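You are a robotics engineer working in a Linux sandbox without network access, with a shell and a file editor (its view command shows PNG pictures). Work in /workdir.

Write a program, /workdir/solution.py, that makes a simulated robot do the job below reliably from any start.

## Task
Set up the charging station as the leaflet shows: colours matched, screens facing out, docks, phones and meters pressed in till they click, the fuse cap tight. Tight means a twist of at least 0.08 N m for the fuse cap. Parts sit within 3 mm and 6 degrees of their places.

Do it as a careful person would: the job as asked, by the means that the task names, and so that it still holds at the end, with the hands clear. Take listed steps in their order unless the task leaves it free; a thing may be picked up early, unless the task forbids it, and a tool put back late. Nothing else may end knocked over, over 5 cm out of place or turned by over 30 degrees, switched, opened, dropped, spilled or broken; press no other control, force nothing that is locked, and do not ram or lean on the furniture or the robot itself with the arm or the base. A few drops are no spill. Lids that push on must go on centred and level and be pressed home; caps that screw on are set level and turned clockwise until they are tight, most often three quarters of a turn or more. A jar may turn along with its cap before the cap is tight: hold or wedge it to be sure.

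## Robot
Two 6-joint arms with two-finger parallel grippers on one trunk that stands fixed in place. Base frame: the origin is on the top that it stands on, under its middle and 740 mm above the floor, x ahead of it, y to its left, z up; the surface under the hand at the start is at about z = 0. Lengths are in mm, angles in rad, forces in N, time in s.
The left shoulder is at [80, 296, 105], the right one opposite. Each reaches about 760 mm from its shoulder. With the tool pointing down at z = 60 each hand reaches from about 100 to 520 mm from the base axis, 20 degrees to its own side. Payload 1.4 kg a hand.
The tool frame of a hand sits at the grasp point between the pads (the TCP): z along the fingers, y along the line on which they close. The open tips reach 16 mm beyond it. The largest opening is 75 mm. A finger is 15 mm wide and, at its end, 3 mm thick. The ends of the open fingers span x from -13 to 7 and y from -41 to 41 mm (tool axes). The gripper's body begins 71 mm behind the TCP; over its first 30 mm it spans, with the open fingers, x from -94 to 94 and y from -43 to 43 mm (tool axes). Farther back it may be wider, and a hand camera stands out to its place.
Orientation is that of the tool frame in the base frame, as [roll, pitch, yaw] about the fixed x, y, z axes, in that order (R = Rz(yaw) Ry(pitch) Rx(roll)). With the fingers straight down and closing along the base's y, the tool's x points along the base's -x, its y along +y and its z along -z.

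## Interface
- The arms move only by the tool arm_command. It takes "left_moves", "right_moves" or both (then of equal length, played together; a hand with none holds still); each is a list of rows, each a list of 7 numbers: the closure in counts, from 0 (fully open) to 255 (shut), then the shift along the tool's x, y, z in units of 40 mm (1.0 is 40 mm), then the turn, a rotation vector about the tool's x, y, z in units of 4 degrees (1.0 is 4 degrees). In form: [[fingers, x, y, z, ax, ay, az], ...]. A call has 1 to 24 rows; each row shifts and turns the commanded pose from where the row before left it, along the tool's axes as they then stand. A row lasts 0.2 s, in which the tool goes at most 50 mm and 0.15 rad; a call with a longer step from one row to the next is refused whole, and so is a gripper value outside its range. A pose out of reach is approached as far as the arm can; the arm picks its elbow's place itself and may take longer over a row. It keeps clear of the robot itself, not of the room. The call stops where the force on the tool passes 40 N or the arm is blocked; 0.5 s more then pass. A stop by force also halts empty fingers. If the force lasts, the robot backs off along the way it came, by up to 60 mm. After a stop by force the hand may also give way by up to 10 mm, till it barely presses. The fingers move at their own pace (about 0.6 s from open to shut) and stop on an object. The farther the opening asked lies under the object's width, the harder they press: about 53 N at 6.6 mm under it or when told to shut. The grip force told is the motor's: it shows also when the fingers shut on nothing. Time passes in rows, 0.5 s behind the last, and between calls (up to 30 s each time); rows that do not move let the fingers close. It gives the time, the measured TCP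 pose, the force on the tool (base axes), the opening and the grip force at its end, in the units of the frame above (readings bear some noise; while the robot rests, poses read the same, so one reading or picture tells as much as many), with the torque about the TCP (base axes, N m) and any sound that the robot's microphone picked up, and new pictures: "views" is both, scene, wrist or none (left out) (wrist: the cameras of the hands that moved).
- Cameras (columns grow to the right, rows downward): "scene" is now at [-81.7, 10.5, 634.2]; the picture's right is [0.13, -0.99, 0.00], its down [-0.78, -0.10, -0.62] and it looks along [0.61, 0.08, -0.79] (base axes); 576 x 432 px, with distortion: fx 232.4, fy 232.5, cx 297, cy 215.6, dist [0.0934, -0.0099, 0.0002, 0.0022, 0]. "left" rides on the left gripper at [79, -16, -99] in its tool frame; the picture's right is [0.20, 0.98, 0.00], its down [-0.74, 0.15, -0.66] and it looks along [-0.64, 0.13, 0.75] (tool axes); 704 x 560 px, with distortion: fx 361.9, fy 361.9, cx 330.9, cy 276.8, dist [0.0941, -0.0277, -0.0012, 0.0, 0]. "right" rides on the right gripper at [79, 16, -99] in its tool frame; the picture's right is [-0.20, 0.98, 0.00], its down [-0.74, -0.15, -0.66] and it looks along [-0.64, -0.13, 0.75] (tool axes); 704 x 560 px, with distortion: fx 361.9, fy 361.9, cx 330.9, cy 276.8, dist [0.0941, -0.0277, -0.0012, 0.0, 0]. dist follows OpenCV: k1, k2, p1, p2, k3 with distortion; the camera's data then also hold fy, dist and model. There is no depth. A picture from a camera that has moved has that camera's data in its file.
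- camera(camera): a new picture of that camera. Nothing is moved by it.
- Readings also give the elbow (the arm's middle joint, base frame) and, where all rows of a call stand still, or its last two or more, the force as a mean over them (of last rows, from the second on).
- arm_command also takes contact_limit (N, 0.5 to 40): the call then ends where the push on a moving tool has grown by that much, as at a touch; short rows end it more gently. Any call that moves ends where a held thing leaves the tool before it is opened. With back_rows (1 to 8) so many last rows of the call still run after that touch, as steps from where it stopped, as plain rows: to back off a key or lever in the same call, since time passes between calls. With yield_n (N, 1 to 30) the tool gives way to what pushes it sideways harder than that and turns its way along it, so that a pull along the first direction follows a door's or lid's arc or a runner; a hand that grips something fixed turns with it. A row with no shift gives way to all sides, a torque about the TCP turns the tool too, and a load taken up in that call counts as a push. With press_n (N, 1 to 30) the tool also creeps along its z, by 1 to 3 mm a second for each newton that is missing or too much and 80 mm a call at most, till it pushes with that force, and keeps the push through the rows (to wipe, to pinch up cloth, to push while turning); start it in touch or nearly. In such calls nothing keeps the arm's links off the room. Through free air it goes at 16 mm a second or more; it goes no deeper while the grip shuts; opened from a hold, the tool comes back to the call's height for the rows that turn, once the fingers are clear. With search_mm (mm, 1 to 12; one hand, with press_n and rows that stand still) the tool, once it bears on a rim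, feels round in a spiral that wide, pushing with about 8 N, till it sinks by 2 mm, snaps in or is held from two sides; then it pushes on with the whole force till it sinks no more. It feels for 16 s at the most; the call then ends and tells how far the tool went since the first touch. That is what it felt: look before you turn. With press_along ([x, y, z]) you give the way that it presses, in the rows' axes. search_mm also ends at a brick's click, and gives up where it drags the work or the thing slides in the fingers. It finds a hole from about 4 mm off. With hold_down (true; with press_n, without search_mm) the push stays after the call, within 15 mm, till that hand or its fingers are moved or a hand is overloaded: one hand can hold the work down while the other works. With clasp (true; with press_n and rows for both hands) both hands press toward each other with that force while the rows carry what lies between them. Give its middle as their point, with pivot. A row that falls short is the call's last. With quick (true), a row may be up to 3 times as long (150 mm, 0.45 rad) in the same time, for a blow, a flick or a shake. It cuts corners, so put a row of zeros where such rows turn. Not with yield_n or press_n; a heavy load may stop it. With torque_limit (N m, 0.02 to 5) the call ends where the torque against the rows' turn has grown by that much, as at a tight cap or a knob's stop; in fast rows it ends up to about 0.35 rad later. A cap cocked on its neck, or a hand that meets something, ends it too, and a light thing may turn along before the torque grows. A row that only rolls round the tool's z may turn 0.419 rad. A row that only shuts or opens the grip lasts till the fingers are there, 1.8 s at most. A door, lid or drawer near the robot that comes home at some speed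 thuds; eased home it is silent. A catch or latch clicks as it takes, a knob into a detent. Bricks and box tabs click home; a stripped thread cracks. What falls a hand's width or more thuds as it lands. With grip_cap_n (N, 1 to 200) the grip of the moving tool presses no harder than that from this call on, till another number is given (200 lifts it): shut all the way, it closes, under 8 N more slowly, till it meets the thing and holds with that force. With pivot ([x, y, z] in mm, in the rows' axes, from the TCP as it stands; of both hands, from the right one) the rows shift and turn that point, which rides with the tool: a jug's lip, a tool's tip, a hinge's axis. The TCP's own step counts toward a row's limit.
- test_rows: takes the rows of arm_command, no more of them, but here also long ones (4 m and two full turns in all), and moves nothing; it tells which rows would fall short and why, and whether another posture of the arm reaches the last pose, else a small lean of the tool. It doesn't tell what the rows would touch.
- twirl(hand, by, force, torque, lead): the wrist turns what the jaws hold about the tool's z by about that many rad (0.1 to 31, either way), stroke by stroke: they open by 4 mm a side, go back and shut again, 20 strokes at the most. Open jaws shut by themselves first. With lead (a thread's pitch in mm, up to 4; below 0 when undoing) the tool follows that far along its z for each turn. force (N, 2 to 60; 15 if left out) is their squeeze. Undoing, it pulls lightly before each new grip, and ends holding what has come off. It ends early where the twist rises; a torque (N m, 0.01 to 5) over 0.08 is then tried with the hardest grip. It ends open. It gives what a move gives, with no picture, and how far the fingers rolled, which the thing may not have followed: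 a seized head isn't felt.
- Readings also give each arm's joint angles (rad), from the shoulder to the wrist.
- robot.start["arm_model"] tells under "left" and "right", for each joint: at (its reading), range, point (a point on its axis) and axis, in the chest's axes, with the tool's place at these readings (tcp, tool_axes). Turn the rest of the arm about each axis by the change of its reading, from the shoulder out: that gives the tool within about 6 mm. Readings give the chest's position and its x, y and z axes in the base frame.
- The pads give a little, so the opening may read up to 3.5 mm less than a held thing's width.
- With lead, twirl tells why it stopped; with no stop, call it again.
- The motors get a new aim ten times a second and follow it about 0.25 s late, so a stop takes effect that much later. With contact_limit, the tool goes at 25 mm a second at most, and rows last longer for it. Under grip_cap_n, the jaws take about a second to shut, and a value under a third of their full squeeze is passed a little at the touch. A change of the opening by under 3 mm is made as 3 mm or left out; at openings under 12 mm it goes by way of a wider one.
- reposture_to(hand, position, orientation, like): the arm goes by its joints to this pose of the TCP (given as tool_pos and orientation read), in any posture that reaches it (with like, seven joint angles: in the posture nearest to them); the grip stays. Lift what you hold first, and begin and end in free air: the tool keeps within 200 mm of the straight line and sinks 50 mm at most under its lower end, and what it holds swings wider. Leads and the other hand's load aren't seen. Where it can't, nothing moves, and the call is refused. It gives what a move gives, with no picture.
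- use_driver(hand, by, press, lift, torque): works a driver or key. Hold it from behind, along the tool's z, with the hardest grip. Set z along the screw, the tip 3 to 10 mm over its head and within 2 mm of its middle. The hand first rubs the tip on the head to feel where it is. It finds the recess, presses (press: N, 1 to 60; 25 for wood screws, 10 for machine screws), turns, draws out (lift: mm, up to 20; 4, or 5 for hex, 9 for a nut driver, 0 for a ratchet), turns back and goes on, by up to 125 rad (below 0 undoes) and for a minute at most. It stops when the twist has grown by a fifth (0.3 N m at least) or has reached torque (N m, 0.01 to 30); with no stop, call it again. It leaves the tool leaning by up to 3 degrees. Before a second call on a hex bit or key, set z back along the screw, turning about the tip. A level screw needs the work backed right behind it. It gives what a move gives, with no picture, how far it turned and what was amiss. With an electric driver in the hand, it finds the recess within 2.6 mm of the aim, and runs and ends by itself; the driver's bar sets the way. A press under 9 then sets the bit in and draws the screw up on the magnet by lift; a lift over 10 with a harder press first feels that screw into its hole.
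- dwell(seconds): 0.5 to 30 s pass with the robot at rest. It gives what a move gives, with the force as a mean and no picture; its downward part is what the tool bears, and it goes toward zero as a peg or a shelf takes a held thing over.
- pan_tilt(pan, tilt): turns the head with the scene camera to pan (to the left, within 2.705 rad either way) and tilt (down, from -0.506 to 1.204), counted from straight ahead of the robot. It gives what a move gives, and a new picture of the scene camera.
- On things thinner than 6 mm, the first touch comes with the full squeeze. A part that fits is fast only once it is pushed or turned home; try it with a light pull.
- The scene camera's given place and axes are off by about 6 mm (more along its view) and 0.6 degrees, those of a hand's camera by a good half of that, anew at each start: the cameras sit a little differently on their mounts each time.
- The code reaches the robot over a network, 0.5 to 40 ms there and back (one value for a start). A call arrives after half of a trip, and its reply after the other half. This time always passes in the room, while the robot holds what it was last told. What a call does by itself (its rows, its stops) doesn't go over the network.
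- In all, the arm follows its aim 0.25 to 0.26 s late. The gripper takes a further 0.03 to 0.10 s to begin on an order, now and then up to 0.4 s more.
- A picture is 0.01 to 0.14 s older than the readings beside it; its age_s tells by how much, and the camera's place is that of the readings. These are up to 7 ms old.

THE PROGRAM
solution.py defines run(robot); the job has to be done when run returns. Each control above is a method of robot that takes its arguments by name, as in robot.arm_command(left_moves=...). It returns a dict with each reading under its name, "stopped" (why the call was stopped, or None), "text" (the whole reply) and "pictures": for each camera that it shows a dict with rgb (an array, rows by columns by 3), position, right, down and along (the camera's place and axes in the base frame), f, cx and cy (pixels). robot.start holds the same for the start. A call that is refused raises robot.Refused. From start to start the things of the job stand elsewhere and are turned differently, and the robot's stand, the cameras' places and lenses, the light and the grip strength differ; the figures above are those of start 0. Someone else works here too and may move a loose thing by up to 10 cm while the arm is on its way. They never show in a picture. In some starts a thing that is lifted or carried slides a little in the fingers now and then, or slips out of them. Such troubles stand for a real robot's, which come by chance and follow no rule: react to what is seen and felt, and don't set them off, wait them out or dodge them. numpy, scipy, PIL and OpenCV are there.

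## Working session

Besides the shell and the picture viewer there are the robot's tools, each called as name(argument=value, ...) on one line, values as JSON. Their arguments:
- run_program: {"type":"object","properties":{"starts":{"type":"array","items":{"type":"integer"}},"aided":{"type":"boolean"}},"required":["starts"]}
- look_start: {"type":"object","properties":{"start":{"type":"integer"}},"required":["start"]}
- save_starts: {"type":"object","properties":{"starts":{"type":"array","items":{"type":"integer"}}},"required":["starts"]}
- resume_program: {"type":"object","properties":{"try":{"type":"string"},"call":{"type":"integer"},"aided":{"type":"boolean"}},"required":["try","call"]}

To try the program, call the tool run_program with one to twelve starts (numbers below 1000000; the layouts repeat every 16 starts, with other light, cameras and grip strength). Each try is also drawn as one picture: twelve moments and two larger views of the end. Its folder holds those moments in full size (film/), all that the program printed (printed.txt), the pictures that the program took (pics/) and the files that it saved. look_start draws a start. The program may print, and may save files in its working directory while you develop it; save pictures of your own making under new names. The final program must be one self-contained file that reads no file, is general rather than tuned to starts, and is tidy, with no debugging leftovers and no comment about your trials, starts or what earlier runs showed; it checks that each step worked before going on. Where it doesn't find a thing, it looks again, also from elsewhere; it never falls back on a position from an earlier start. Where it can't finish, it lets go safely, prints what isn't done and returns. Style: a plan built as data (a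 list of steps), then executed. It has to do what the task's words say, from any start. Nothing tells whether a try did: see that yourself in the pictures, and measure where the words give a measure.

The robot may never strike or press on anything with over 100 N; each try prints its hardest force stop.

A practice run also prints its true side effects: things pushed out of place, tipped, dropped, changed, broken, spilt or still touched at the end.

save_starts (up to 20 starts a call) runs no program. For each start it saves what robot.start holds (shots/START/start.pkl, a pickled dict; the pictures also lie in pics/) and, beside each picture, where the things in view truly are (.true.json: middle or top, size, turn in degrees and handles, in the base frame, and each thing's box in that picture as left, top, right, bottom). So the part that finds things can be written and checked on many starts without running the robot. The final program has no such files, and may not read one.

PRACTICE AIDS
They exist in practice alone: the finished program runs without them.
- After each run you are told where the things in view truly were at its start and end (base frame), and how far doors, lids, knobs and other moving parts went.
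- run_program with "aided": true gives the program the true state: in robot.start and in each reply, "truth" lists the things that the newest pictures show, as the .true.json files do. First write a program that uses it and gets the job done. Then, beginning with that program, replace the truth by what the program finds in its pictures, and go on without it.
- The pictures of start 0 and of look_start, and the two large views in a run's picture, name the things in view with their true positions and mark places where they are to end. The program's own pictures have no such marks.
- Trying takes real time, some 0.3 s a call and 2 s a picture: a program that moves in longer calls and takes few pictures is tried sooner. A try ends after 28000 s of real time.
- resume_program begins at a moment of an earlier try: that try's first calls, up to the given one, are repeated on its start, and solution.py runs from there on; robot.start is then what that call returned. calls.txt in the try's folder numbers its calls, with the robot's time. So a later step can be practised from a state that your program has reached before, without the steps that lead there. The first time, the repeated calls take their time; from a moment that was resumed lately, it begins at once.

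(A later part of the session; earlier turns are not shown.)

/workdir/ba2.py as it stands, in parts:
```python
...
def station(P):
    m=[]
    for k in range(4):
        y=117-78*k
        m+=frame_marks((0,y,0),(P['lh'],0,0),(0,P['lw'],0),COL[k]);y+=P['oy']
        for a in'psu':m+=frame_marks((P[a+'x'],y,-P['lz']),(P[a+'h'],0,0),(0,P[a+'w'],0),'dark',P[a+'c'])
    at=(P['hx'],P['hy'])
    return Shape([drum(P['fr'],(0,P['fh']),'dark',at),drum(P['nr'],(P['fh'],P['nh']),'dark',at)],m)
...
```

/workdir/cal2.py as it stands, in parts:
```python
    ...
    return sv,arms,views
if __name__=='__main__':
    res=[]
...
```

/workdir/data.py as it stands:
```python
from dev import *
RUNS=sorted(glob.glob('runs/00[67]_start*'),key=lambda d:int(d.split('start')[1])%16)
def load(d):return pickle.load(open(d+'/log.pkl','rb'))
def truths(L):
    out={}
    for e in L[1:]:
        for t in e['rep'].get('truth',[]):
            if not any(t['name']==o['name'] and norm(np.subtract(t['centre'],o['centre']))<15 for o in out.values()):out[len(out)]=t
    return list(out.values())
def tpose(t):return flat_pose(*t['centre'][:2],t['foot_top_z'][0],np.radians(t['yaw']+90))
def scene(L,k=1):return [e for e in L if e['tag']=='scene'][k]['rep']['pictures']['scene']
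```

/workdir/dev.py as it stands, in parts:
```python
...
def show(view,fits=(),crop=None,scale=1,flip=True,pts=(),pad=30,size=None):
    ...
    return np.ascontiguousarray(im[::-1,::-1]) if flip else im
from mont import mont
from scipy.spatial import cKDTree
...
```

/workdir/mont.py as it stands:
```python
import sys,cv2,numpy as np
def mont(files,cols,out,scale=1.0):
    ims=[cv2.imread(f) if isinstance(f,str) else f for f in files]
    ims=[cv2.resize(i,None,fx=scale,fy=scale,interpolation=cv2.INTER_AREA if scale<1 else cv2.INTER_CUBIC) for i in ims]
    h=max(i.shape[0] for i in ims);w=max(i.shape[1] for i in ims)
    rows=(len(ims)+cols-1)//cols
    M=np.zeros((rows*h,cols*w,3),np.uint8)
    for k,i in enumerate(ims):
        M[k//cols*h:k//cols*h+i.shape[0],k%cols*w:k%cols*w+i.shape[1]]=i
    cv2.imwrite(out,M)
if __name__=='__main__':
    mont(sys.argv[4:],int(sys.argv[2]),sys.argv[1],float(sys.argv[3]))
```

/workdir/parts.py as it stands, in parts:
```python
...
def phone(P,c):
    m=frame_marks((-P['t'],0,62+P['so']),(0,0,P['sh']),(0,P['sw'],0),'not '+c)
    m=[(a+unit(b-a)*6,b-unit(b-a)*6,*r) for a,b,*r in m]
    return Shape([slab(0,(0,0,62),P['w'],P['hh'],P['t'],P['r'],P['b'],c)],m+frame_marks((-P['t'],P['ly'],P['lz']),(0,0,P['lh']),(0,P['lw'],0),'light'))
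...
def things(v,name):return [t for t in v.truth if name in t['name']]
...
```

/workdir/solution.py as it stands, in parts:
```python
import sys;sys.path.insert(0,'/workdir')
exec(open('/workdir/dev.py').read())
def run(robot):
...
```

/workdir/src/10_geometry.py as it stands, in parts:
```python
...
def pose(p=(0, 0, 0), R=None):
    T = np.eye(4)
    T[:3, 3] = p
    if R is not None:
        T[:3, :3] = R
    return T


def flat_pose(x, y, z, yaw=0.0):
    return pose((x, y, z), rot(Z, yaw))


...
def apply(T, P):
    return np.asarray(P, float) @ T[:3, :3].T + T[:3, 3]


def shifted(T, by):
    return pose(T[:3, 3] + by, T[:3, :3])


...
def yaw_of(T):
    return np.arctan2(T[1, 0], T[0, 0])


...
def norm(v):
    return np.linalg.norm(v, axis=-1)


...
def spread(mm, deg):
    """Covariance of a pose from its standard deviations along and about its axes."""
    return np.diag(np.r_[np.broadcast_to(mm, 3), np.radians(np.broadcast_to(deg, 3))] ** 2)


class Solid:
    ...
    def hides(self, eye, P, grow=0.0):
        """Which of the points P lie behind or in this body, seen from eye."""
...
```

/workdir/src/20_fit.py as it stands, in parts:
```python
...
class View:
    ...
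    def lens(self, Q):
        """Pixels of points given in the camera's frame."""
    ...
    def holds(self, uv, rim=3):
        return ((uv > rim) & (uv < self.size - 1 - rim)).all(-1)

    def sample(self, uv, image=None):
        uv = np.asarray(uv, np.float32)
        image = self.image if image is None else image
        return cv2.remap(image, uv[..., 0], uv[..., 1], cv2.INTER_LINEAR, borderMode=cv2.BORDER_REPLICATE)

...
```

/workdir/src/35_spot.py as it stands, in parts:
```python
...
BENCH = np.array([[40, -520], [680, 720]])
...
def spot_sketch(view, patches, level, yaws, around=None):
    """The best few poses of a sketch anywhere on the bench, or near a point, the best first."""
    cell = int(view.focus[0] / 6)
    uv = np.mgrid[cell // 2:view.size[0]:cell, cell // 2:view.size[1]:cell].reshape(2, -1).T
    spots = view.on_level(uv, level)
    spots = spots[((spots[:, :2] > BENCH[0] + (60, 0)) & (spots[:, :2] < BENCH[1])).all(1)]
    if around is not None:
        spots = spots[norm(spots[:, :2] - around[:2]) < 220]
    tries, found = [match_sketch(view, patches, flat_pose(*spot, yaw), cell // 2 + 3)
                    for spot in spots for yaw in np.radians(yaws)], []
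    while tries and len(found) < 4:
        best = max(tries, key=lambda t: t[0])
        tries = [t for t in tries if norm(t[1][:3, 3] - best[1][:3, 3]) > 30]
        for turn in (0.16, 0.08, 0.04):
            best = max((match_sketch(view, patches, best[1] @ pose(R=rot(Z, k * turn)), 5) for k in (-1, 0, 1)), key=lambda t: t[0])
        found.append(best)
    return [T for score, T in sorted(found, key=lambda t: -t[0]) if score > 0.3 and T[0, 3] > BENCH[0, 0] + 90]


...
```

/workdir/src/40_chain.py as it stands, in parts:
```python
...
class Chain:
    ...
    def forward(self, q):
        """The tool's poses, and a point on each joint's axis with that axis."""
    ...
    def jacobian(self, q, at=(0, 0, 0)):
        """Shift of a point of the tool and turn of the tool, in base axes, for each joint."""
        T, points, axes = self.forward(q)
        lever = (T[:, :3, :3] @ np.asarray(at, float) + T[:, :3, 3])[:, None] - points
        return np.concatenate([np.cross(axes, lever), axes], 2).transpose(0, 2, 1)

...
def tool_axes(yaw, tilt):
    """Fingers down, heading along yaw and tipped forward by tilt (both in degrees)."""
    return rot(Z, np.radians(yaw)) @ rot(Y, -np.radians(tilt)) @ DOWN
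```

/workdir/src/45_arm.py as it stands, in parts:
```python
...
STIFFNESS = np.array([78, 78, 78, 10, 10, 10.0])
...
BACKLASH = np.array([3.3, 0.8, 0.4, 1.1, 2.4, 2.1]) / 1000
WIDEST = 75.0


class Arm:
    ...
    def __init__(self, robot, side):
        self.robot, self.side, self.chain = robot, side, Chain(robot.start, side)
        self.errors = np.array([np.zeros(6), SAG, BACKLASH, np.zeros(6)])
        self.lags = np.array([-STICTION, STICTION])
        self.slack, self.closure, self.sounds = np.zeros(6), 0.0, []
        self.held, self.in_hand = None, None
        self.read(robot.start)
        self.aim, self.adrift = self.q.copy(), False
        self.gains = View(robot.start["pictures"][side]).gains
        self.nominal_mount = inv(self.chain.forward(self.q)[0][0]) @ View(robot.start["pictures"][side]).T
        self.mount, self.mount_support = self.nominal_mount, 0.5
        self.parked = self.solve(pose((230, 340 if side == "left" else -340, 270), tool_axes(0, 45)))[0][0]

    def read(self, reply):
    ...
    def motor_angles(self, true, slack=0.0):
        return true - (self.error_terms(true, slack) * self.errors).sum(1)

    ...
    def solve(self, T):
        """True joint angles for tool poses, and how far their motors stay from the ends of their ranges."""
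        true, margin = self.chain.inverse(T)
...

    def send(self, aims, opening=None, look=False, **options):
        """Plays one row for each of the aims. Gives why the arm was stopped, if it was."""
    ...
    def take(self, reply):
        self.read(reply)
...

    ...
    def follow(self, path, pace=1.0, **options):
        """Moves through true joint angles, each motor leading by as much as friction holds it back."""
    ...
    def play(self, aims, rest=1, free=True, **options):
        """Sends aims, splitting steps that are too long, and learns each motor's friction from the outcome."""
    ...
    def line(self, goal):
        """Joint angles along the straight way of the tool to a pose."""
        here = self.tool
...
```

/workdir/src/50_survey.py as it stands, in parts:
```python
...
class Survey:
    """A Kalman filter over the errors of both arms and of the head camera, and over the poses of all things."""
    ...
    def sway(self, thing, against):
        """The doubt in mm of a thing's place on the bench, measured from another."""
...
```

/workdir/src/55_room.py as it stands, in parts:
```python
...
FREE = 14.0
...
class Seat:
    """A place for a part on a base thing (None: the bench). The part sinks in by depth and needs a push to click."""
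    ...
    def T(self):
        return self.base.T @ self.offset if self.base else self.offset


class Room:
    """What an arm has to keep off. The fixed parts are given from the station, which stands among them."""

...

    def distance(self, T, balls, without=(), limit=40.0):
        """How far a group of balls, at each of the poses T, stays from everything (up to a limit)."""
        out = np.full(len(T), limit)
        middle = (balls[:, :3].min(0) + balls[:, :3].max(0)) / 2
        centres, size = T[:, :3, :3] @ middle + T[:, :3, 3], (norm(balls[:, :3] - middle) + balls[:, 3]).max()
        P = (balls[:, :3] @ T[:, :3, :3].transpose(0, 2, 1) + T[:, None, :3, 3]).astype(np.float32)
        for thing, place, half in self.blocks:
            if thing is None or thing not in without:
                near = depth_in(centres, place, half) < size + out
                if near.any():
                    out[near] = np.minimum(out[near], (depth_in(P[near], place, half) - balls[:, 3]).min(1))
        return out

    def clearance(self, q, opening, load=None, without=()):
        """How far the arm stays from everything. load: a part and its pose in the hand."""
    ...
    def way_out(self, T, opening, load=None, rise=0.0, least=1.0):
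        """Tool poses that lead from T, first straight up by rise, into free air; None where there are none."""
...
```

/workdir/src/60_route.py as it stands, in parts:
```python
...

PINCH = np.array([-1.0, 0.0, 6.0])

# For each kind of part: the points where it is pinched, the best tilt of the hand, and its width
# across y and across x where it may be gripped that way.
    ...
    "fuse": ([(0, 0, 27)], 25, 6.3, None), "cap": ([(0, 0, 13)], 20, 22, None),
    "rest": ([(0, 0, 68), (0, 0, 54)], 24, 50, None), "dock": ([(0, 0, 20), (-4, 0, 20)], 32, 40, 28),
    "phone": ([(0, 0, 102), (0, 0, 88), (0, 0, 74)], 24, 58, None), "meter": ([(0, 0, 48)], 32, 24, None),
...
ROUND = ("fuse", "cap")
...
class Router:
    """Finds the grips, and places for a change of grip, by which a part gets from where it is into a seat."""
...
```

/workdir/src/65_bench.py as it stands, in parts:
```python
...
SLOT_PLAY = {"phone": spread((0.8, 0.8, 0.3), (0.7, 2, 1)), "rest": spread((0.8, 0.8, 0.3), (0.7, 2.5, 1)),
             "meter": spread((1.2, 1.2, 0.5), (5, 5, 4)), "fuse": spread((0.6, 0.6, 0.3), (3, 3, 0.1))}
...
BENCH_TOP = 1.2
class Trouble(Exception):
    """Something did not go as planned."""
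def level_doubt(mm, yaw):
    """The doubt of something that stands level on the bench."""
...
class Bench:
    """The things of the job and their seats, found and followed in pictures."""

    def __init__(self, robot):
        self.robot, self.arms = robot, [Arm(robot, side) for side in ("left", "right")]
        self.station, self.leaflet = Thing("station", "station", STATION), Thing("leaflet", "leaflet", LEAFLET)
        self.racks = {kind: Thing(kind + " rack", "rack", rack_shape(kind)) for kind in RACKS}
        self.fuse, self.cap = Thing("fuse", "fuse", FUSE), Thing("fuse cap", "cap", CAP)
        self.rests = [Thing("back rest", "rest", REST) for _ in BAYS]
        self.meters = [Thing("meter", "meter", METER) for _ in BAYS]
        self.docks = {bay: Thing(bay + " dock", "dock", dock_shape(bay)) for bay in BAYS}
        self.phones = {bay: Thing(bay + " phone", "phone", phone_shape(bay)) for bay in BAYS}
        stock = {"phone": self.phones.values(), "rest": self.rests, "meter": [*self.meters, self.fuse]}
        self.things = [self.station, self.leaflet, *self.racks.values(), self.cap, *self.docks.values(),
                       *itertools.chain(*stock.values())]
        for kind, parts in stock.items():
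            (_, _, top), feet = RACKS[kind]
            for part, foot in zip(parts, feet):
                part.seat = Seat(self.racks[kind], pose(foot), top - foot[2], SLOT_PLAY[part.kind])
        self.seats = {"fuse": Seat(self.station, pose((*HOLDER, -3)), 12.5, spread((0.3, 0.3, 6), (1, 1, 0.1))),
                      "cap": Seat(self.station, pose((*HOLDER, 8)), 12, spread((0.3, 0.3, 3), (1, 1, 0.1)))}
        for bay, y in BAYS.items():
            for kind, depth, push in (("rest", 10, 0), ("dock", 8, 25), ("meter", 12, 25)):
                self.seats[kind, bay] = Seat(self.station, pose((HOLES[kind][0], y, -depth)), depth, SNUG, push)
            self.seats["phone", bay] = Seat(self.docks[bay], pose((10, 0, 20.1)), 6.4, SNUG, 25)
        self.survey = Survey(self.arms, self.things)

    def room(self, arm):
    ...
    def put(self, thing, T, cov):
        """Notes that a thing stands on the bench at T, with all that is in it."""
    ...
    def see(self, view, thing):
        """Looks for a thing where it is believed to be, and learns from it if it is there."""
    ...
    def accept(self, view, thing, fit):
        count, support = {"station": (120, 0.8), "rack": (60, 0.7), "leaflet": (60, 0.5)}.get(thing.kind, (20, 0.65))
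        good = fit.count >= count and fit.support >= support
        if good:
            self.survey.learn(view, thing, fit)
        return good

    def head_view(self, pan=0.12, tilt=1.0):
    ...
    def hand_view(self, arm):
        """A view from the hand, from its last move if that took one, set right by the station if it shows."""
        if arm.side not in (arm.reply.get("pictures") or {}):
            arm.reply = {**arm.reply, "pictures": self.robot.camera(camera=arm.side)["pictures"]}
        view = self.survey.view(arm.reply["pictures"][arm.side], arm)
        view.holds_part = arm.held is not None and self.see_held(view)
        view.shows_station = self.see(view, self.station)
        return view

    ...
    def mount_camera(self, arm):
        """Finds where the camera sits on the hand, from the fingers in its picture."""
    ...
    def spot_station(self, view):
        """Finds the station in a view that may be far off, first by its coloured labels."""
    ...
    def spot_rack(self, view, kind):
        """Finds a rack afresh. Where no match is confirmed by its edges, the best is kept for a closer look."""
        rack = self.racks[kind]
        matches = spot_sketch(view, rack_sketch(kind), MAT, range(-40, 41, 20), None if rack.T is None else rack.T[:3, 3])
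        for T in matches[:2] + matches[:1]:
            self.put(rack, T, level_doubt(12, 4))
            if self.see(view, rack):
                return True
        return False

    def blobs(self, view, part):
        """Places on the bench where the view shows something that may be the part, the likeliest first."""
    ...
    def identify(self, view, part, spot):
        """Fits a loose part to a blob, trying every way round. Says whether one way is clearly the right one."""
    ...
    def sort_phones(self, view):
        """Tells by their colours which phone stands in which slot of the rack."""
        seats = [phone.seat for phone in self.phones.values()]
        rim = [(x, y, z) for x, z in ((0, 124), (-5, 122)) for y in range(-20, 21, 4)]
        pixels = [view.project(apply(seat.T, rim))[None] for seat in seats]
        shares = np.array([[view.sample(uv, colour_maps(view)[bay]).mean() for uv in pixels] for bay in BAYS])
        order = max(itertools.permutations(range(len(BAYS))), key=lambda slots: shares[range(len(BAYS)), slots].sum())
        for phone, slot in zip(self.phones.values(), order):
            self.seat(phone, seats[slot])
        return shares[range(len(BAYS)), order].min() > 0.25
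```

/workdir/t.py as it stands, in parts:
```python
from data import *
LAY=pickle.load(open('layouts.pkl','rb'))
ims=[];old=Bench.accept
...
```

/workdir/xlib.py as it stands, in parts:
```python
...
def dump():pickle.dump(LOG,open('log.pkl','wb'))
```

View /workdir/v/a.png

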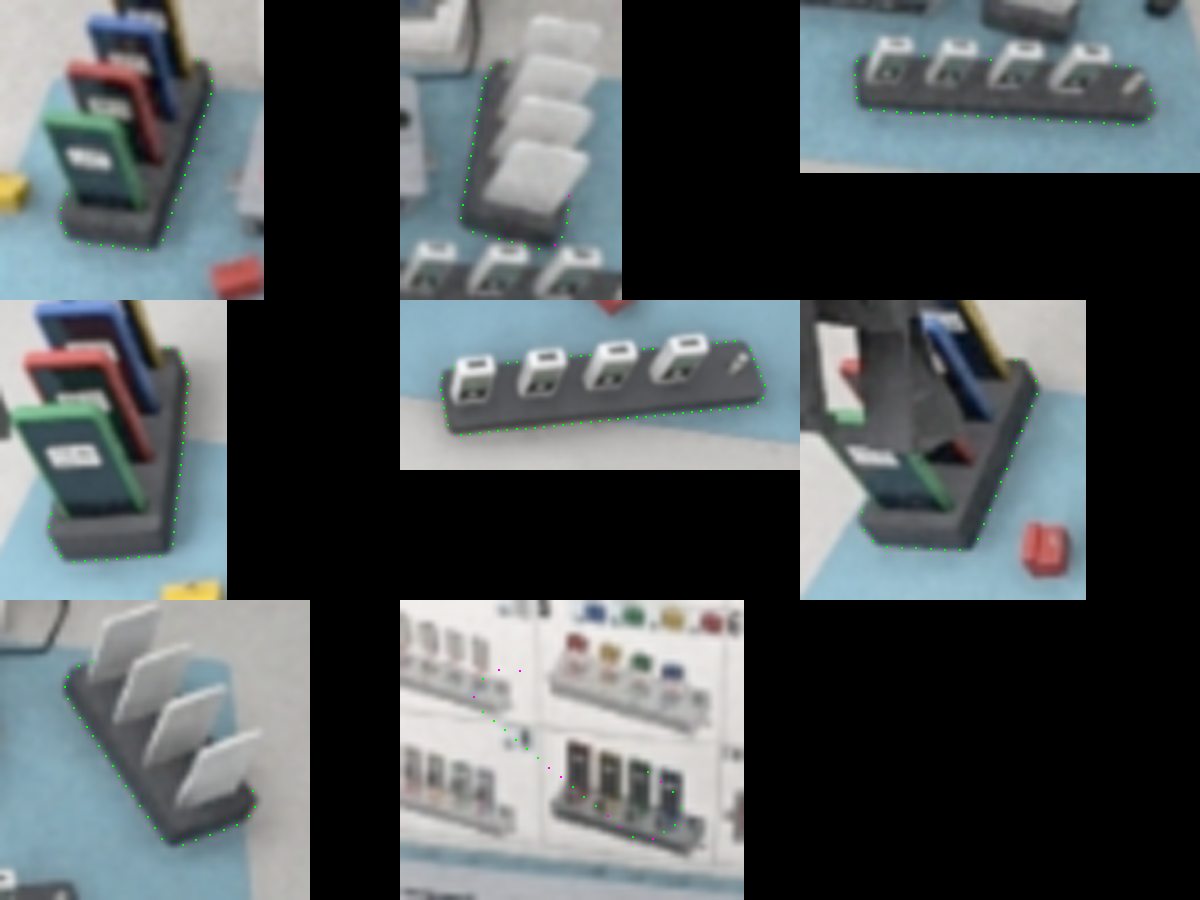

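```bash
cd /workdir && python - <<'E'
s=open('src/65_bench.py').read()
s=s.replace('"rack": (60, 0.7)','"rack": (18, 0.82)').replace("range(-40, 41, 20)","range(-40, 41, 10)").replace("matches[:2] + matches[:1]","matches + matches[:1]")
open('src/65_bench.py','w').write(s)
s=open('src/35_spot.py').read()
s=s.replace("(spots[:, :2] < BENCH[1])).all(1)]\n    if around","(spots[:, :2] < BENCH[1] - (90, 0))).all(1)]\n    if around")
open('src/35_spot.py','w').write(s)
s=open('src/45_arm.py').read()
s=s.replace('''pose((230, 340 if side == "left" else -340, 270), tool_axes(0, 45))''','''pose((220, 380 if side == "left" else -320, 280), tool_axes(15 * (side == "left"), 45))''')
s+='''
    def reach(self, goal, point=PINCH, within=0.5, look=False):
        """Goes slowly to a nearby pose, and makes up for what is missing, as measured at a point of the tool."""
        for _ in range(4):
            if self.follow(self.line(goal), 0.25):
                break
            miss = gap(goal @ pose(point), self.tool @ pose(point))
            if norm(miss[:3]) < within and norm(miss[3:]) < 0.012 + within / 100:
                break

    def press(self, goal, force, point, rows=4):
        """Aims at a pose and, beyond it, as far as makes a point of the tool push down with a force."""
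        true = self.solve(goal)[0][0]
        torque = self.chain.jacobian(true, point)[0, :3].T @ (-force * Z / 1000)
        aim = self.motor_angles(true)[0] + self.lags.mean(0) + (1 / STIFFNESS + self.errors[1]) * torque
        aim += np.tanh(torque / 0.3) * np.diff(self.lags, axis=0)[0] / 2
        return self.play(np.linspace(self.aim, aim, rows + 1)[1:], free=False)

    def set_fingers(self, opening, **options):
        return self.send([self.aim], opening, **options)

    def regain(self):
        """Gives the motors a known aim again after a stop. Only in free air."""
        if self.adrift:
            like = self.reply[f"{self.side}_joint angles"]
            self.take(self.robot.reposture_to(hand=self.side, position=self.reply[f"{self.side}_tool_pos"],
                                              orientation=self.reply[f"{self.side}_orientation"], like=like))
            self.aim, self.adrift = np.array(like)[JOINTS], False
'''
s=s.replace("WIDEST = 75.0","WIDEST = 75.0\nPINCH = np.array([-1.0, 0.0, 6.0])")
s=s.replace("def reach(self, goal, point=PINCH, within=0.5, look=False):","def reach(self, goal, point=PINCH, within=0.5):")
open('src/45_arm.py','w').write(s)
s=open('src/60_route.py').read()
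s=s.replace("PINCH = np.array([-1.0, 0.0, 6.0])\n\n","")
open('src/60_route.py','w').write(s)
E
cat > src/70_job.py <<'E'

# ---------------------------------------------------------------- moving about and looking

class Worker(Bench):
    """Moves the arms about the bench and finds what is not where it was believed to be."""

    def travel(self, arm, goal, opening=None, look=False):
        """Takes a hand through free air to joint angles, with the other one out of the way."""
        for other in self.arms:
            if other is not arm and travel(other.angles, other.parked) > 60:
                self.park(other)
        self.move(arm, goal, opening, look)

    def move(self, arm, goal, opening=None, look=False):
        room, load = self.room(arm), (arm.held, arm.in_hand) if arm.held else None
        if room.clearance(arm.angles, arm.opening, load)[0] < FREE - 5:
            way = room.way_out(arm.tool, arm.opening, load, least=-30) or [shifted(arm.tool, 30 * Z)]
            arm.follow(arm.line(way[-1]), 0.3)
        arm.regain()
        path = room.path(arm.angles, goal, max(arm.opening, opening or 0), load)
        if path is None:
            raise Trouble("there is no free way for the hand")
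        if arm.follow(path, 0.7 if load else 1.0, opening=opening, look=look):
            raise Trouble("the arm was stopped on its way")

    def park(self, arm):
        self.move(arm, arm.parked)

    def viewpoints(self, point, distance, arms=None):
        """Places (arm, joint angles) from which a hand sees a point, the best first and each unlike those before."""
        places = []
        for arm in arms or self.arms:
            reach = point - arm.chain.points[0]
            bearing = np.degrees(np.arctan2(reach[1], reach[0]))
            ways = np.array(list(itertools.product(range(-75, 76, 15), range(0, 61, 12), (1, 1.3, 1.7))))
            T = np.array([pose(point, tool_axes(bearing + turn, tilt)) @ pose(-far * distance * Z) for turn, tilt, far in ways])
            q, margin = arm.solve(T)
            fine = margin > 0.08
            fine[fine] = self.room(arm).clearance(q[fine], WIDEST) > 28
            for angles, tool, (_, tilt, far) in zip(q[fine], T[fine], ways[fine]):
                eye, spots = (tool @ arm.mount)[:3, 3], point + 12 * np.r_[np.eye(3), -np.eye(3)[:2]]
                hidden = sum(solid.hides(apply(inv(thing.T), eye), apply(inv(thing.T), spots)) for thing in self.things
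                             if thing.T is not None and norm(apply(thing.T, thing.middle) - point) > 20
                             for solid in thing.shape.solids if thing.T[2, 3] + solid.points[:, 2].max() > point[2] + 5)
                cost = (2 * far + ((tilt - 20) / 30) ** 2 + 4 * np.mean(hidden > 0) + norm(reach) / 150
                        + abs(np.arctan2(tool[1, 0], -tool[0, 0])) * 0.6 + travel(arm.angles, angles) / 1500)
                places.append((cost, arm, angles, eye))
        places.sort(key=lambda place: place[0])
        while places:
            _, arm, angles, eye = places[0]
            yield arm, angles
            places = [place for place in places if norm(place[3] - eye) > 90]

    def views_of(self, point, distance, count, arms=None):
        """Up to count views of a point from different sides."""
        for arm, angles in itertools.islice(self.viewpoints(point, distance, arms), count):
            try:
                self.travel(arm, angles, WIDEST, look=True)
            except Trouble:
                continue
            self.mount_camera(arm)
            yield self.hand_view(arm)

    def head_views(self):
        """Views of the whole bench, with the arms out of the way in one manner after another."""
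        for swing, pan, tilt in ((0, 0.12, 1.0), (-0.45, 0.3, 1.1), (0.5, -0.1, 0.9)):
            for arm in self.arms:
                goal = arm.parked + swing * np.eye(6)[0] * (1 if arm.side == "left" else -0.4)
                if travel(arm.angles, goal) > 60:
                    self.move(arm, goal) if self.station.T is not None else arm.follow(goal, look=True)
            yield self.head_view(pan, tilt)

    def survey_bench(self):
        """Lifts the hands out of the way and finds the station, the racks and the loose parts."""
        for arm in self.arms:
            arm.follow(np.r_[arm.line(pose(arm.tool[:3, 3] + (-10, 0, 75), tool_axes(0, 25))), [arm.parked]], look=True)
            self.mount_camera(arm)
        for view in self.head_views():
            if self.station.T is None:
                if not self.spot_station(view):
                    continue
                self.survey.put(self.leaflet, self.station.T @ pose((145, -15, -36)), spread((4, 45, 1), (0.3, 1, 1)), self.station)
                self.see(view, self.leaflet)
            self.see(view, self.station)
            for kind, rack in self.racks.items():
                if rack.T is None:
                    self.spot_rack(view, kind)
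            if self.racks["phone"].T is not None:
                self.sort_phones(view)
            for part in (*self.docks.values(), self.cap):
                for _, spot in self.blobs(view, part)[:1] if part.T is None else []:
                    self.put(part, flat_pose(*spot[:2], BENCH_TOP), level_doubt(8, 0.1))
                    self.unsure.add(part)
            if all(thing.T is not None for thing in self.things):
                break
        if self.station.T is None:
            raise Trouble("the station was not found")

    def calibrate(self, arm):
        """Lets a hand look at the station until its errors are known."""
        good = 0
        for view in self.views_of(apply(self.station.T, (0, 40 if arm.side == "left" else -70, 0)), 170, 5, [arm]):
            good += view.shows_station or self.spot_station(view)
            self.glance(view)
            if good == 2:
                return
        raise Trouble(f"the {arm.side} hand did not find the station")

    def glance(self, view):
        """Learns from the racks and loose parts that happen to show."""
        for thing in self.things[2:]:
            if thing.T is not None and thing not in self.unsure and not (thing.seat and thing.seat.base) and view.shows(thing):
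                self.see(view, thing)

    def find(self, part):
        """Looks at a part from near by, and searches for it if it is not there."""
        for attempt in range(4):
            if part.T is not None:
                for view in self.views_of(apply(part.T, part.middle), 95, 2):
                    if self.recognise(view, part):
                        return
            self.search(part, attempt)
        raise Trouble(f"the {part.name} was not found")

    def recognise(self, view, part):
        base = part.seat.base
        if base and base.kind == "rack":
            if not self.see(view, base) and not self.spot_rack(view, base.name.split()[0]):
                return False
            if part.kind == "phone" and base in self.unsure and self.sort_phones(view):
                self.unsure.discard(base)
            for other in self.things:
                if other is not part and other.seat and other.seat.base is base:
                    self.see(view, other)
        found = part not in self.unsure and self.see(view, part)
        if not found and not base:
            near = [spot for _, spot in self.blobs(view, part) if norm(spot - part.T[:3, 3]) < 140]
            before = part.T
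            found = any(self.identify(view, part, spot) for spot in near[:2])
            if not found:
                self.put(part, before, level_doubt(8, 0.1))
                self.unsure.add(part)
        if found:
            self.unsure.discard(part)
        return found

    def search(self, part, attempt):
        """Looks over the whole bench for a part, or for the rack that it is in."""
        view = next(itertools.islice(self.head_views(), attempt % 3, None))
        self.see(view, self.station)
        if part.seat and part.seat.base and part.seat.base.kind == "rack":
            self.spot_rack(view, part.seat.base.name.split()[0])
            return
        for _, spot in self.blobs(view, part)[:1]:
            self.put(part, flat_pose(*spot[:2], BENCH_TOP), level_doubt(8, 0.1))
            self.unsure.add(part)


# ---------------------------------------------------------------- handling the parts

class Job(Worker):
    """The steps of the job."""

    def goals(self, part, seat):
        """The seat in each of the ways that the part may be turned in it."""
        turns = range(0, 360, 15) if part.kind in ROUND else (0, 180) if part.kind == "rest" else (0,)
        return [seat.turned(np.radians(turn)) for turn in turns]

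    def stages(self, part):
        """Seats where a part can be set down for a change of grip."""
        if part.kind == "rest":
            free = [self.seats["rest", bay] for bay in BAYS]
            return [turned for seat in free if not self.occupant(seat) for turned in self.goals(part, seat)]
        room = self.room(self.arms[0])
        grid = np.mgrid[-260:-70:30, -330:340:35].reshape(2, -1).T + self.station.T[:2, 3]
        T = np.array([flat_pose(*spot, BENCH_TOP) for spot in grid])
        space = room.distance(T, np.array([[0, 0, 40, 0.0]]), [part], 200, floor=False)
        T = T[(space > 48) & (abs(grid[:, 0] - self.station.T[0, 3] + 186) > 22)]
        return [Seat(None, spot @ pose(R=rot(Z, yaw))) for spot in T for yaw in np.radians((-40, 0, 40))]

    def occupant(self, seat):
        return next((part for part in self.things if part.seat and part.seat.base is seat.base
                     and norm(part.seat.offset[:2, 3] - seat.offset[:2, 3]) < 1), None)

    def route(self, part, seat):
        router = Router(part, {arm: self.room(arm) for arm in self.arms})
        goals = self.goals(part, seat)
        for hops in (1, 2, 3):
            legs = router.route(goals, self.stages(part) if hops > 1 else (), hops)
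            if legs:
                return legs
        raise Trouble(f"no grip was found for the {part.name}")

    def pick(self, part, grip):
        arm, seat = grip.arm, part.seat
        way = self.room(arm).way_out(part.T @ grip.T, grip.opening, least=-1)
        if way is None:
            raise Trouble(f"the way to the {part.name} is blocked")
        self.travel(arm, arm.solve(way[-1])[0][0], grip.opening, look=True)
        planned = part.T
        if not self.recognise(self.hand_view(arm), part):
            raise Trouble(f"the {part.name} is not where it was")
        if norm(gap(planned, part.T) * np.repeat([1, 60], 3)) > 14:
            raise Trouble(f"the {part.name} has moved")
        arm.follow(arm.line(part.T @ grip.T @ pose(apply(inv(part.T @ grip.T), shifted(part.T @ grip.T, 3 * Z)[:3, 3]))), 0.3, look=True)
        self.see(self.hand_view(arm), part)
        arm.reach(part.T @ grip.T, within=0.9)
        arm.set_fingers(0)
        if abs(arm.opening + 1.5 - grip.width) > 3.5:
            arm.set_fingers(grip.opening)
            raise Trouble(f"the fingers missed the {part.name}")
        arm.held, arm.in_hand, part.T, part.seat = part, inv(arm.tool) @ part.T, None, None
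        arm.follow(arm.line(shifted(arm.tool, (seat.depth + 7) * Z)), 0.15, look=True)
        self.check_held(self.hand_view(arm))

    def check_held(self, view):
        if not view.holds_part:
            raise Trouble(f"the {view.arm.held.name} does not show in the hand")

    def holding(self, arm, seat, height):
        """The tool's pose that holds the part at a height above its place in a seat."""
        return shifted(seat.T, height * Z) @ inv(arm.in_hand)

    def misfit(self, arm, seat):
        """How the held part's foot lies from its place in a seat."""
        return gap(seat.T, arm.tool @ arm.in_hand)

    def look_at(self, arm, seat):
        view = self.hand_view(arm)
        if seat.base and seat.base is not self.station:
            self.see(view, seat.base)
        self.check_held(view)
        return self.misfit(arm, seat)

    def line_up(self, arm, seat):
        """Brings the part's foot just above its hole."""
        for height in (6, 3, 2, 2, 2, 2):
            arm.reach(self.holding(arm, seat, seat.depth + height), arm.in_hand[:3, 3], 1.5 if height > 3 else 0.4)
            miss = self.look_at(arm, seat)
            if norm(miss[:2]) < 0.5 and norm(miss[3:]) < 0.025 and miss[2] < seat.depth + 4.5:
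                return

    def place(self, arm, seat):
        part = arm.held
        way = self.room(arm).way_out(self.holding(arm, seat, 0), arm.opening, (part, arm.in_hand), seat.depth + 6, least=-1)
        if way is None:
            raise Trouble(f"the way to the seat of the {part.name} is blocked")
        self.travel(arm, arm.solve(way[-1])[0][0], look=True)
        self.look_at(arm, seat)
        if seat.depth:
            self.insert(arm, seat)
        else:
            arm.reach(self.holding(arm, seat, 3), within=1.5)
            arm.follow(arm.line(self.holding(arm, seat, -2)), 0.1)
        self.release(arm, seat)

    def insert(self, arm, seat):
        foot = arm.in_hand[:3, 3]
        for attempt in range(4):
            self.line_up(arm, seat)
            arm.follow(arm.line(self.holding(arm, seat, seat.depth - 3)), 0.05, free=False)
            arm.follow(arm.line(self.holding(arm, seat, -1)), 0.08, free=False)
            if self.look_at(arm, seat)[2] < seat.depth - 1.5:
                break
        else:
            raise Trouble(f"the {arm.held.name} did not go into its hole")
        goal = self.holding(arm, seat, 0)
        for force in (5, 10, 15, 20, 25, 0) if seat.push else (3, 0):
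            arm.press(goal, force, foot)
        self.look_at(arm, seat)

    def release(self, arm, seat):
        part = arm.held
        opening = arm.opening + 11
        arm.set_fingers(opening)
        arm.held = None
        self.seat(part, seat)
        way = self.room(arm).way_out(arm.tool, opening, least=-30) or [shifted(arm.tool, 30 * Z)]
        arm.follow(arm.line(way[-1]), 0.25, look=True)
        if not self.see(self.hand_view(arm), part):
            raise Trouble(f"the {part.name} does not show in its place")

    def install(self, part, seat):
        """Brings a part into its seat, by way of other places if need be."""
        for _ in range(4):
            if part in self.unsure or self.survey.sway(part, self.station) > 3.5:
                self.find(part)
            legs = self.route(part, seat)
            self.pick(part, legs[0][0])
            self.place(legs[0][0].arm, legs[0][1])
            if len(legs) == 1:
                return
E
python - <<'E'
s=open('/workdir/src/55_room.py').read()
s=s.replace('''        return self.base.T @ self.offset if self.base else self.offset
''','''        return self.base.T @ self.offset if self.base else self.offset

    def turned(self, yaw):
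        return Seat(self.base, self.offset @ pose(R=rot(Z, yaw)), self.depth, self.play, self.push)
''')
s=s.replace("def distance(self, T, balls, without=(), limit=40.0):","def distance(self, T, balls, without=(), limit=40.0, floor=True):")
s=s.replace("for thing, place, half in self.blocks:\n            if thing is None","for thing, place, half in self.blocks[not floor:]:\n            if thing is None")
open('/workdir/src/55_room.py','w').write(s)
s=open('/workdir/src/65_bench.py').read()
s=s.replace("        self.survey = Survey(self.arms, self.things)\n","        self.survey, self.unsure = Survey(self.arms, self.things), {self.racks[\"phone\"]}\n")
s=s.replace('''        seats = [phone.seat for phone in self.phones.values()]
''','''        seats = [phone.seat for phone in self.phones.values()]
''')
open('/workdir/src/65_bench.py','w').write(s)
s=open('/workdir/src/20_fit.py').read()
s=s.replace('''    def sample(self''','''    def shows(self, thing):
        """Whether the middle of a thing lies well within the picture."""
        Q = apply(inv(self.T) @ thing.T, thing.middle)
        return Q[2] > 30 and self.holds(self.lens(Q), 25)

    def sample(self''')
open('/workdir/src/20_fit.py','w').write(s)
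E
cat > plantest.py <<'E'
from data import *
LAY=pickle.load(open('layouts.pkl','rb'))
def world(d):
    L=load(d)
    class R:start=L[0]['rep']
    b=Job(R);lay=LAY[d];z=np.zeros((6,6))
    b.survey.put(b.station,flat_pose(*lay['S'][:3,3]),z);b.survey.put(b.leaflet,lay['leaflet'],z)
    for k in RACKS:b.put(b.racks[k],lay[k],z)
    for ph,f in zip(b.phones.values(),(1,3,0,2)):b.seat(ph,Seat(b.racks['phone'],pose(RACKS['phone'][1][f]),24,SLOT_PLAY['phone']))
    for c in BAYS:b.put(b.docks[c],lay[c],z)
    b.put(b.cap,lay['dark'],z)
    for a in b.arms:a.q=a.parked
    return b
def desc(part,T,g):
    W=T@g.T;return '%s h%d t%d z%d'%(g.arm.side[0],np.degrees(np.arctan2(-W[1,0],-W[0,0])),np.degrees(np.arccos(-W[2,2])),apply(g.T,PINCH)[2])
if __name__=='__main__':
  for k in map(int,sys.argv[1:]):
    d=RUNS[k];b=world(d);t0=time.time();print('==',k,b.station.T[:2,3].round())
    steps=[(b.fuse,b.seats['fuse']),(b.cap,b.seats['cap'])]+[(p,b.seats['rest',c]) for p,c in zip(b.rests,BAYS)]+[(b.docks[c],b.seats['dock',c]) for c in BAYS]+[(b.phones[c],b.seats['phone',c]) for c in ('green','red','blue','yellow')]+[(p,b.seats['meter',c]) for p,c in zip(b.meters,BAYS)]
    o=[]
    for part,seat in steps:
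        t1=time.time()
        try:
            legs=b.route(part,seat);T=part.T;txt=[]
            for g,s in legs:txt.append(desc(part,T,g)+'>h%d'%np.degrees(yaw_of(s.T@g.T@pose(R=rot(Z,np.pi)))));T=s.T
        except Trouble as e:txt=['NONE']
        b.seat(part,seat);o.append(part.kind[:2]+': '+' + '.join(txt)+('(%.0fs)'%(time.time()-t1) if time.time()-t1>3 else ''))
    print(' | '.join(o),'%.0f s'%(time.time()-t0),flush=True)
E
export OMP_NUM_THREADS=1; timeout 500 python plantest.py 0 1 > /tmp/a.txt 2>&1 & OMP_NUM_THREADS=1 timeout 500 python plantest.py 4 7; wait; cat /tmp/a.txt
```

```text
== 4 [415. 141.]
fu: r h47 t20 z27>h45 | ca: NONE(27s) | re: l h-29 t39 z68>h0 | re: l h-29 t48 z68>h0 | re: r h-29 t43 z68>h0 | re: r h-29 t31 z68>h0 | do: l h-107 t27 z20>h0 | do: l h-37 t36 z20>h-90 + l h0 t27 z20>h0 | do: l h102 t28 z20>h-90 + l h0 t27 z20>h0 | do: l h-13 t28 z20>h-140 + r h40 t27 z20>h0 | ph: l h7 t28 z102>h0 | ph: l h7 t28 z102>h0 | ph: l h7 t32 z102>h0 | ph: l h7 t32 z102>h0 | me: l h2 t31 z48>h0 | me: l h2 t31 z48>h0 | me: l h2 t31 z48>h0 | me: r h2 t31 z48>h0 35 s
== 7 [408. 193.]
fu: l h-62 t19 z27>h-45 | ca: NONE(31s) | re: r h29 t36 z68>h0 + l h0 t23 z68>h0 | re: r h29 t36 z68>h0 + l h0 t23 z68>h0 | re: r h29 t55 z68>h0 | re: r h29 t36 z68>h0 | do: l h-76 t27 z20>h0 | do: l h-82 t27 z20>h0 | do: l h-43 t31 z20>h90 + l h0 t27 z20>h0 | do: r h2 t31 z20>h140 + l h-40 t27 z20>h0 | ph: l h4 t27 z102>h0 | ph: l h4 t27 z102>h0 | ph: l h4 t31 z102>h0 | ph: l h4 t31 z102>h0 | me: l h13 t31 z48>h0 | me: l h13 t31 z48>h0 | me: l h13 t31 z48>h0 | me: r h13 t36 z48>h0 36 s
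== 0 [409.  42.]
fu: r h11 t15 z27>h45 | ca: NONE(31s) | re: r h-3 t56 z68>h0 | re: r h-3 t40 z68>h0 | re: r h-3 t28 z68>h0 | re: r h-3 t23 z68>h0 | do: r h64 t31 z20>h-39 + l h-40 t27 z20>h0 | do: l h-27 t31 z20>h-140 + r h40 t27 z20>h0 | do: l h3 t28 z20>h0 | do: l h-131 t27 z20>h0 | ph: l h-26 t31 z102>h0 | ph: l h-26 t27 z102>h0 | ph: l h-26 t43 z102>h0 | ph: l h-26 t31 z102>h0 | me: l h-4 t31 z48>h0 | me: l h-4 t31 z48>h0 | me: r h-4 t31 z48>h0 | me: r h-4 t31 z48>h0 36 s
== 1 [409.  -8.]
fu: r h-26 t15 z27>h44 | ca: NONE(31s) | re: r h-13 t43 z68>h0 | re: r h-13 t31 z68>h0 | re: r h-13 t27 z68>h0 | re: r h-13 t23 z68>h0 | do: l h26 t27 z20>h0 | do: l h-3 t28 z20>h0 | do: l h-145 t31 z20>h-140 + r h40 t27 z20>h0 | do: r h-27 t27 z20>h0 | ph: l h-3 t36 z88>h0 | ph: l h-3 t28 z102>h0 | ph: l h-3 t56 z102>h0 | ph: l h-3 t32 z102>h0 | me: r h4 t36 z48>h0 | me: r h4 t31 z48>h0 | me: r h4 t31 z48>h0 | me: r h4 t31 z48>h0 36 s
```

```bash
cd /workdir && ls runs/006_start0/pics | head -8; head -12 runs/006_start0/calls.txt | cut -c1-200; du -sh runs/006_start0
cat > src/80_plan.py <<'E'


def run(robot):
    job = Job(robot)
    job.survey_bench()
E
cat > devtail.py <<'E'

# ---- dev only
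import pickle,os,sys,time,traceback
np.set_printoptions(precision=2,suppress=True,linewidth=200)
_src=open('/workdir/dev.py').read();exec(_src[_src.index('def show'):_src.index('from mont')])
DEV=dict(clock=0,n=0,job=None,log=None,pic=0,last=None,img=True)
def say(*a):
    print('%6.1f #%d'%(DEV['clock'],DEV['n']),*a,file=DEV['log'],flush=True)
class Tap:
    def __init__(s,r):
        s.r=r;s.start=r.start;s.Refused=r.Refused;s.f=open('tape.pkl','wb') if not isinstance(r,Replay) else None
        if s.f:pickle.dump(r.start,s.f)
    def __getattr__(s,name):
        def call(**k):
            rep=getattr(s.r,name)(**k);DEV['n']+=1;DEV['clock']=rep.get('clock',DEV['clock']);DEV['last']=rep
            if s.f:
                r2=dict(rep);r2['pictures']={c:{**p,'rgb':cv2.imencode('.png',np.asarray(p['rgb']),[16,1])[1]} for c,p in (rep.get('pictures') or {}).items()};pickle.dump((name,k,r2),s.f);s.f.flush()
            extra=[l for l in rep.get('text','').splitlines() if not l.startswith(('left','right','clock','chest','head'))]
            if (extra or rep.get('stopped')) and name!='camera':say('   TEXT',name,rep.get('stopped'),extra)
            return rep
        return call
class Replay:
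    class Refused(Exception):pass
    def __init__(s,d):s.f=open(d+'/tape.pkl','rb');s.start=pickle.load(s.f)
    def __getattr__(s,name):
        def call(**k):
            n,k0,rep=pickle.load(s.f);assert n==name,(n,name)
            for p in rep['pictures'].values():p['rgb']=cv2.imdecode(p['rgb'],1)
            return rep
        return call
def wrap_method(cls,name,after):
    old=getattr(cls,name)
    def new(self,*a,**k):
        r=old(self,*a,**k);after(self,r,*a,**k);return r
    setattr(cls,name,new)
FITS=[]
def _acc(b,r,v,t,f):
    FITS.append((v,f))
    if f.count>=6:say('   fit',t.name,'ok' if r else 'NO',f.count,'%.2f'%f.support,gap(f.guess,f.T)*np.repeat([1,57.3],3))
wrap_method(Bench,'accept',_acc)
_F=Fit.__init__
def _fi(s,*a,**k):_F(s,*a,**k);DEV['fit']=s
Fit.__init__=_fi
def _held(b,r,v):
    f=DEV['fit'];FITS.append((v,f));say('   held',r,f.count,'%.2f'%f.support,gap(f.guess,f.T)*np.repeat([1,57.3],3),'sd',np.sqrt(np.diag(f.cov))*np.repeat([1,57.3],3))
wrap_method(Bench,'see_held',_held)
def flush_pics():
    if FITS and DEV['img']:
        v=FITS[0][0];os.makedirs('dbg',exist_ok=True);cv2.imwrite('dbg/%04d.jpg'%v.n,show(v,[f for _,f in FITS],flip=v.arm is not None),[1,92])
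    FITS.clear()
_V=Survey.view
def _view(s,p,arm=None):
    flush_pics();v=_V(s,p,arm);v.n=DEV['n'];return v
Survey.view=_view
wrap_method(Job,'look_at',lambda j,r,a,s:say('  miss',r*np.repeat([1,57.3],3),'depth',s.depth,'F',a.force))
def _rt(j,r,p,s):say('ROUTE',p.name,p.T[:3,3],'%.0f'%np.degrees(yaw_of(p.T)),[(g.arm.side,'t%.0f z%.0f w%.0f'%(np.degrees(np.arccos(-g.T[2,2])),apply(g.T,PINCH)[2],g.width),s.T[:2,3]) for g,s in r])
wrap_method(Job,'route',_rt)
def _fol(a,r,path,pace=1,**k):
    want=np.reshape(path,(-1,6))[-1];T=a.chain.forward(want)[0][0];pt=a.in_hand[:3,3] if a.held else PINCH
    say('    move',a.side[0],pace,'err',apply(a.tool,pt)-apply(T,pt),'dq',((a.angles-want)*1000).round(),'lag',((a.aim-a.q)*1000).round(),r or '')
wrap_method(Arm,'follow',_fol)
wrap_method(Arm,'press',lambda a,r,g,f,p,**k:say('    press',f,apply(a.tool,p)-apply(g,p),'F',a.force,r or ''))
wrap_method(Arm,'set_fingers',lambda a,r,o,**k:say('    fingers',o,a.opening,a.reply[a.side+'_grip_force']))
_run=run
def run(robot):
    DEV['log']=open('log.txt','w');t0=time.process_time();robot=Tap(robot)
    try:
        if os.path.exists('/workdir/exp.py'):
            exec(open('/workdir/exp.py').read(),globals());experiment(robot,int(os.getcwd().split('start')[-1]))
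        else:_run(robot)
    except Exception:
        say(traceback.format_exc());print(traceback.format_exc()[-400:])
    flush_pics();print('clock %.0f calls %d cpu %.0f'%(DEV['clock'],DEV['n'],time.process_time()-t0))
E
cat > build.py <<'E'
import glob,sys
s=''.join(open(f).read() for f in sorted(glob.glob('/workdir/src/*.py')))
if 'final' not in sys.argv:s+=open('/workdir/devtail.py').read()
open('/workdir/solution.py','w').write(s);print(len(s.splitlines()),'lines')
E
cat > exp.py <<'E'
def experiment(robot,n):
    j=DEV['job']=Job(robot);j.survey_bench()
    for a in j.arms:j.calibrate(a)
    steps={0:[(j.rests[0],j.seats['rest','blue']),(j.rests[1],j.seats['rest','green'])],
           1:[(j.docks['red'],j.seats['dock','red']),(j.phones['green'],j.seats['phone','red'])],
           5:[(j.meters[0],j.seats['meter','red']),(j.meters[3],j.seats['meter','blue'])],
           2:[(j.fuse,j.seats['fuse'])]}[n%16]
    for p,s in steps:
        say('STEP',p.name)
        j.install(p,s)
E
python - <<'E'
s=open('/workdir/src/60_route.py').read()
s=s.replace('"rest": ([(0, 0, 68), (0, 0, 54)]','"rest": ([(0, 0, 68), (0, 0, 54), (0, 0, 42)]')
open('/workdir/src/60_route.py','w').write(s)
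s=open('/workdir/src/70_job.py').read()
s=s.replace("arm.follow(arm.line(part.T @ grip.T @ pose(apply(inv(part.T @ grip.T), shifted(part.T @ grip.T, 3 * Z)[:3, 3]))), 0.3, look=True)","arm.follow(arm.line(shifted(part.T @ grip.T, 3 * Z)), 0.3, look=True)")
open('/workdir/src/70_job.py','w').write(s)
E
python build.py
```

```text
000_left.json
000_left.png
000_right.json
000_right.png
000_scene.json
000_scene.png
002_left.json
002_left.png
1 2.2 s arm_command
2 4.5 s arm_command
3 6.7 s arm_command
4 9.1 s arm_command
5 9.2 s camera
6 10.2 s pan_tilt
7 13.0 s arm_command
8 15.5 s arm_command
9 18.7 s arm_command
10 22.2 s arm_command
11 25.8 s arm_command
12 25.8 s camera
31M	runs/006_start0
1778 lines
```

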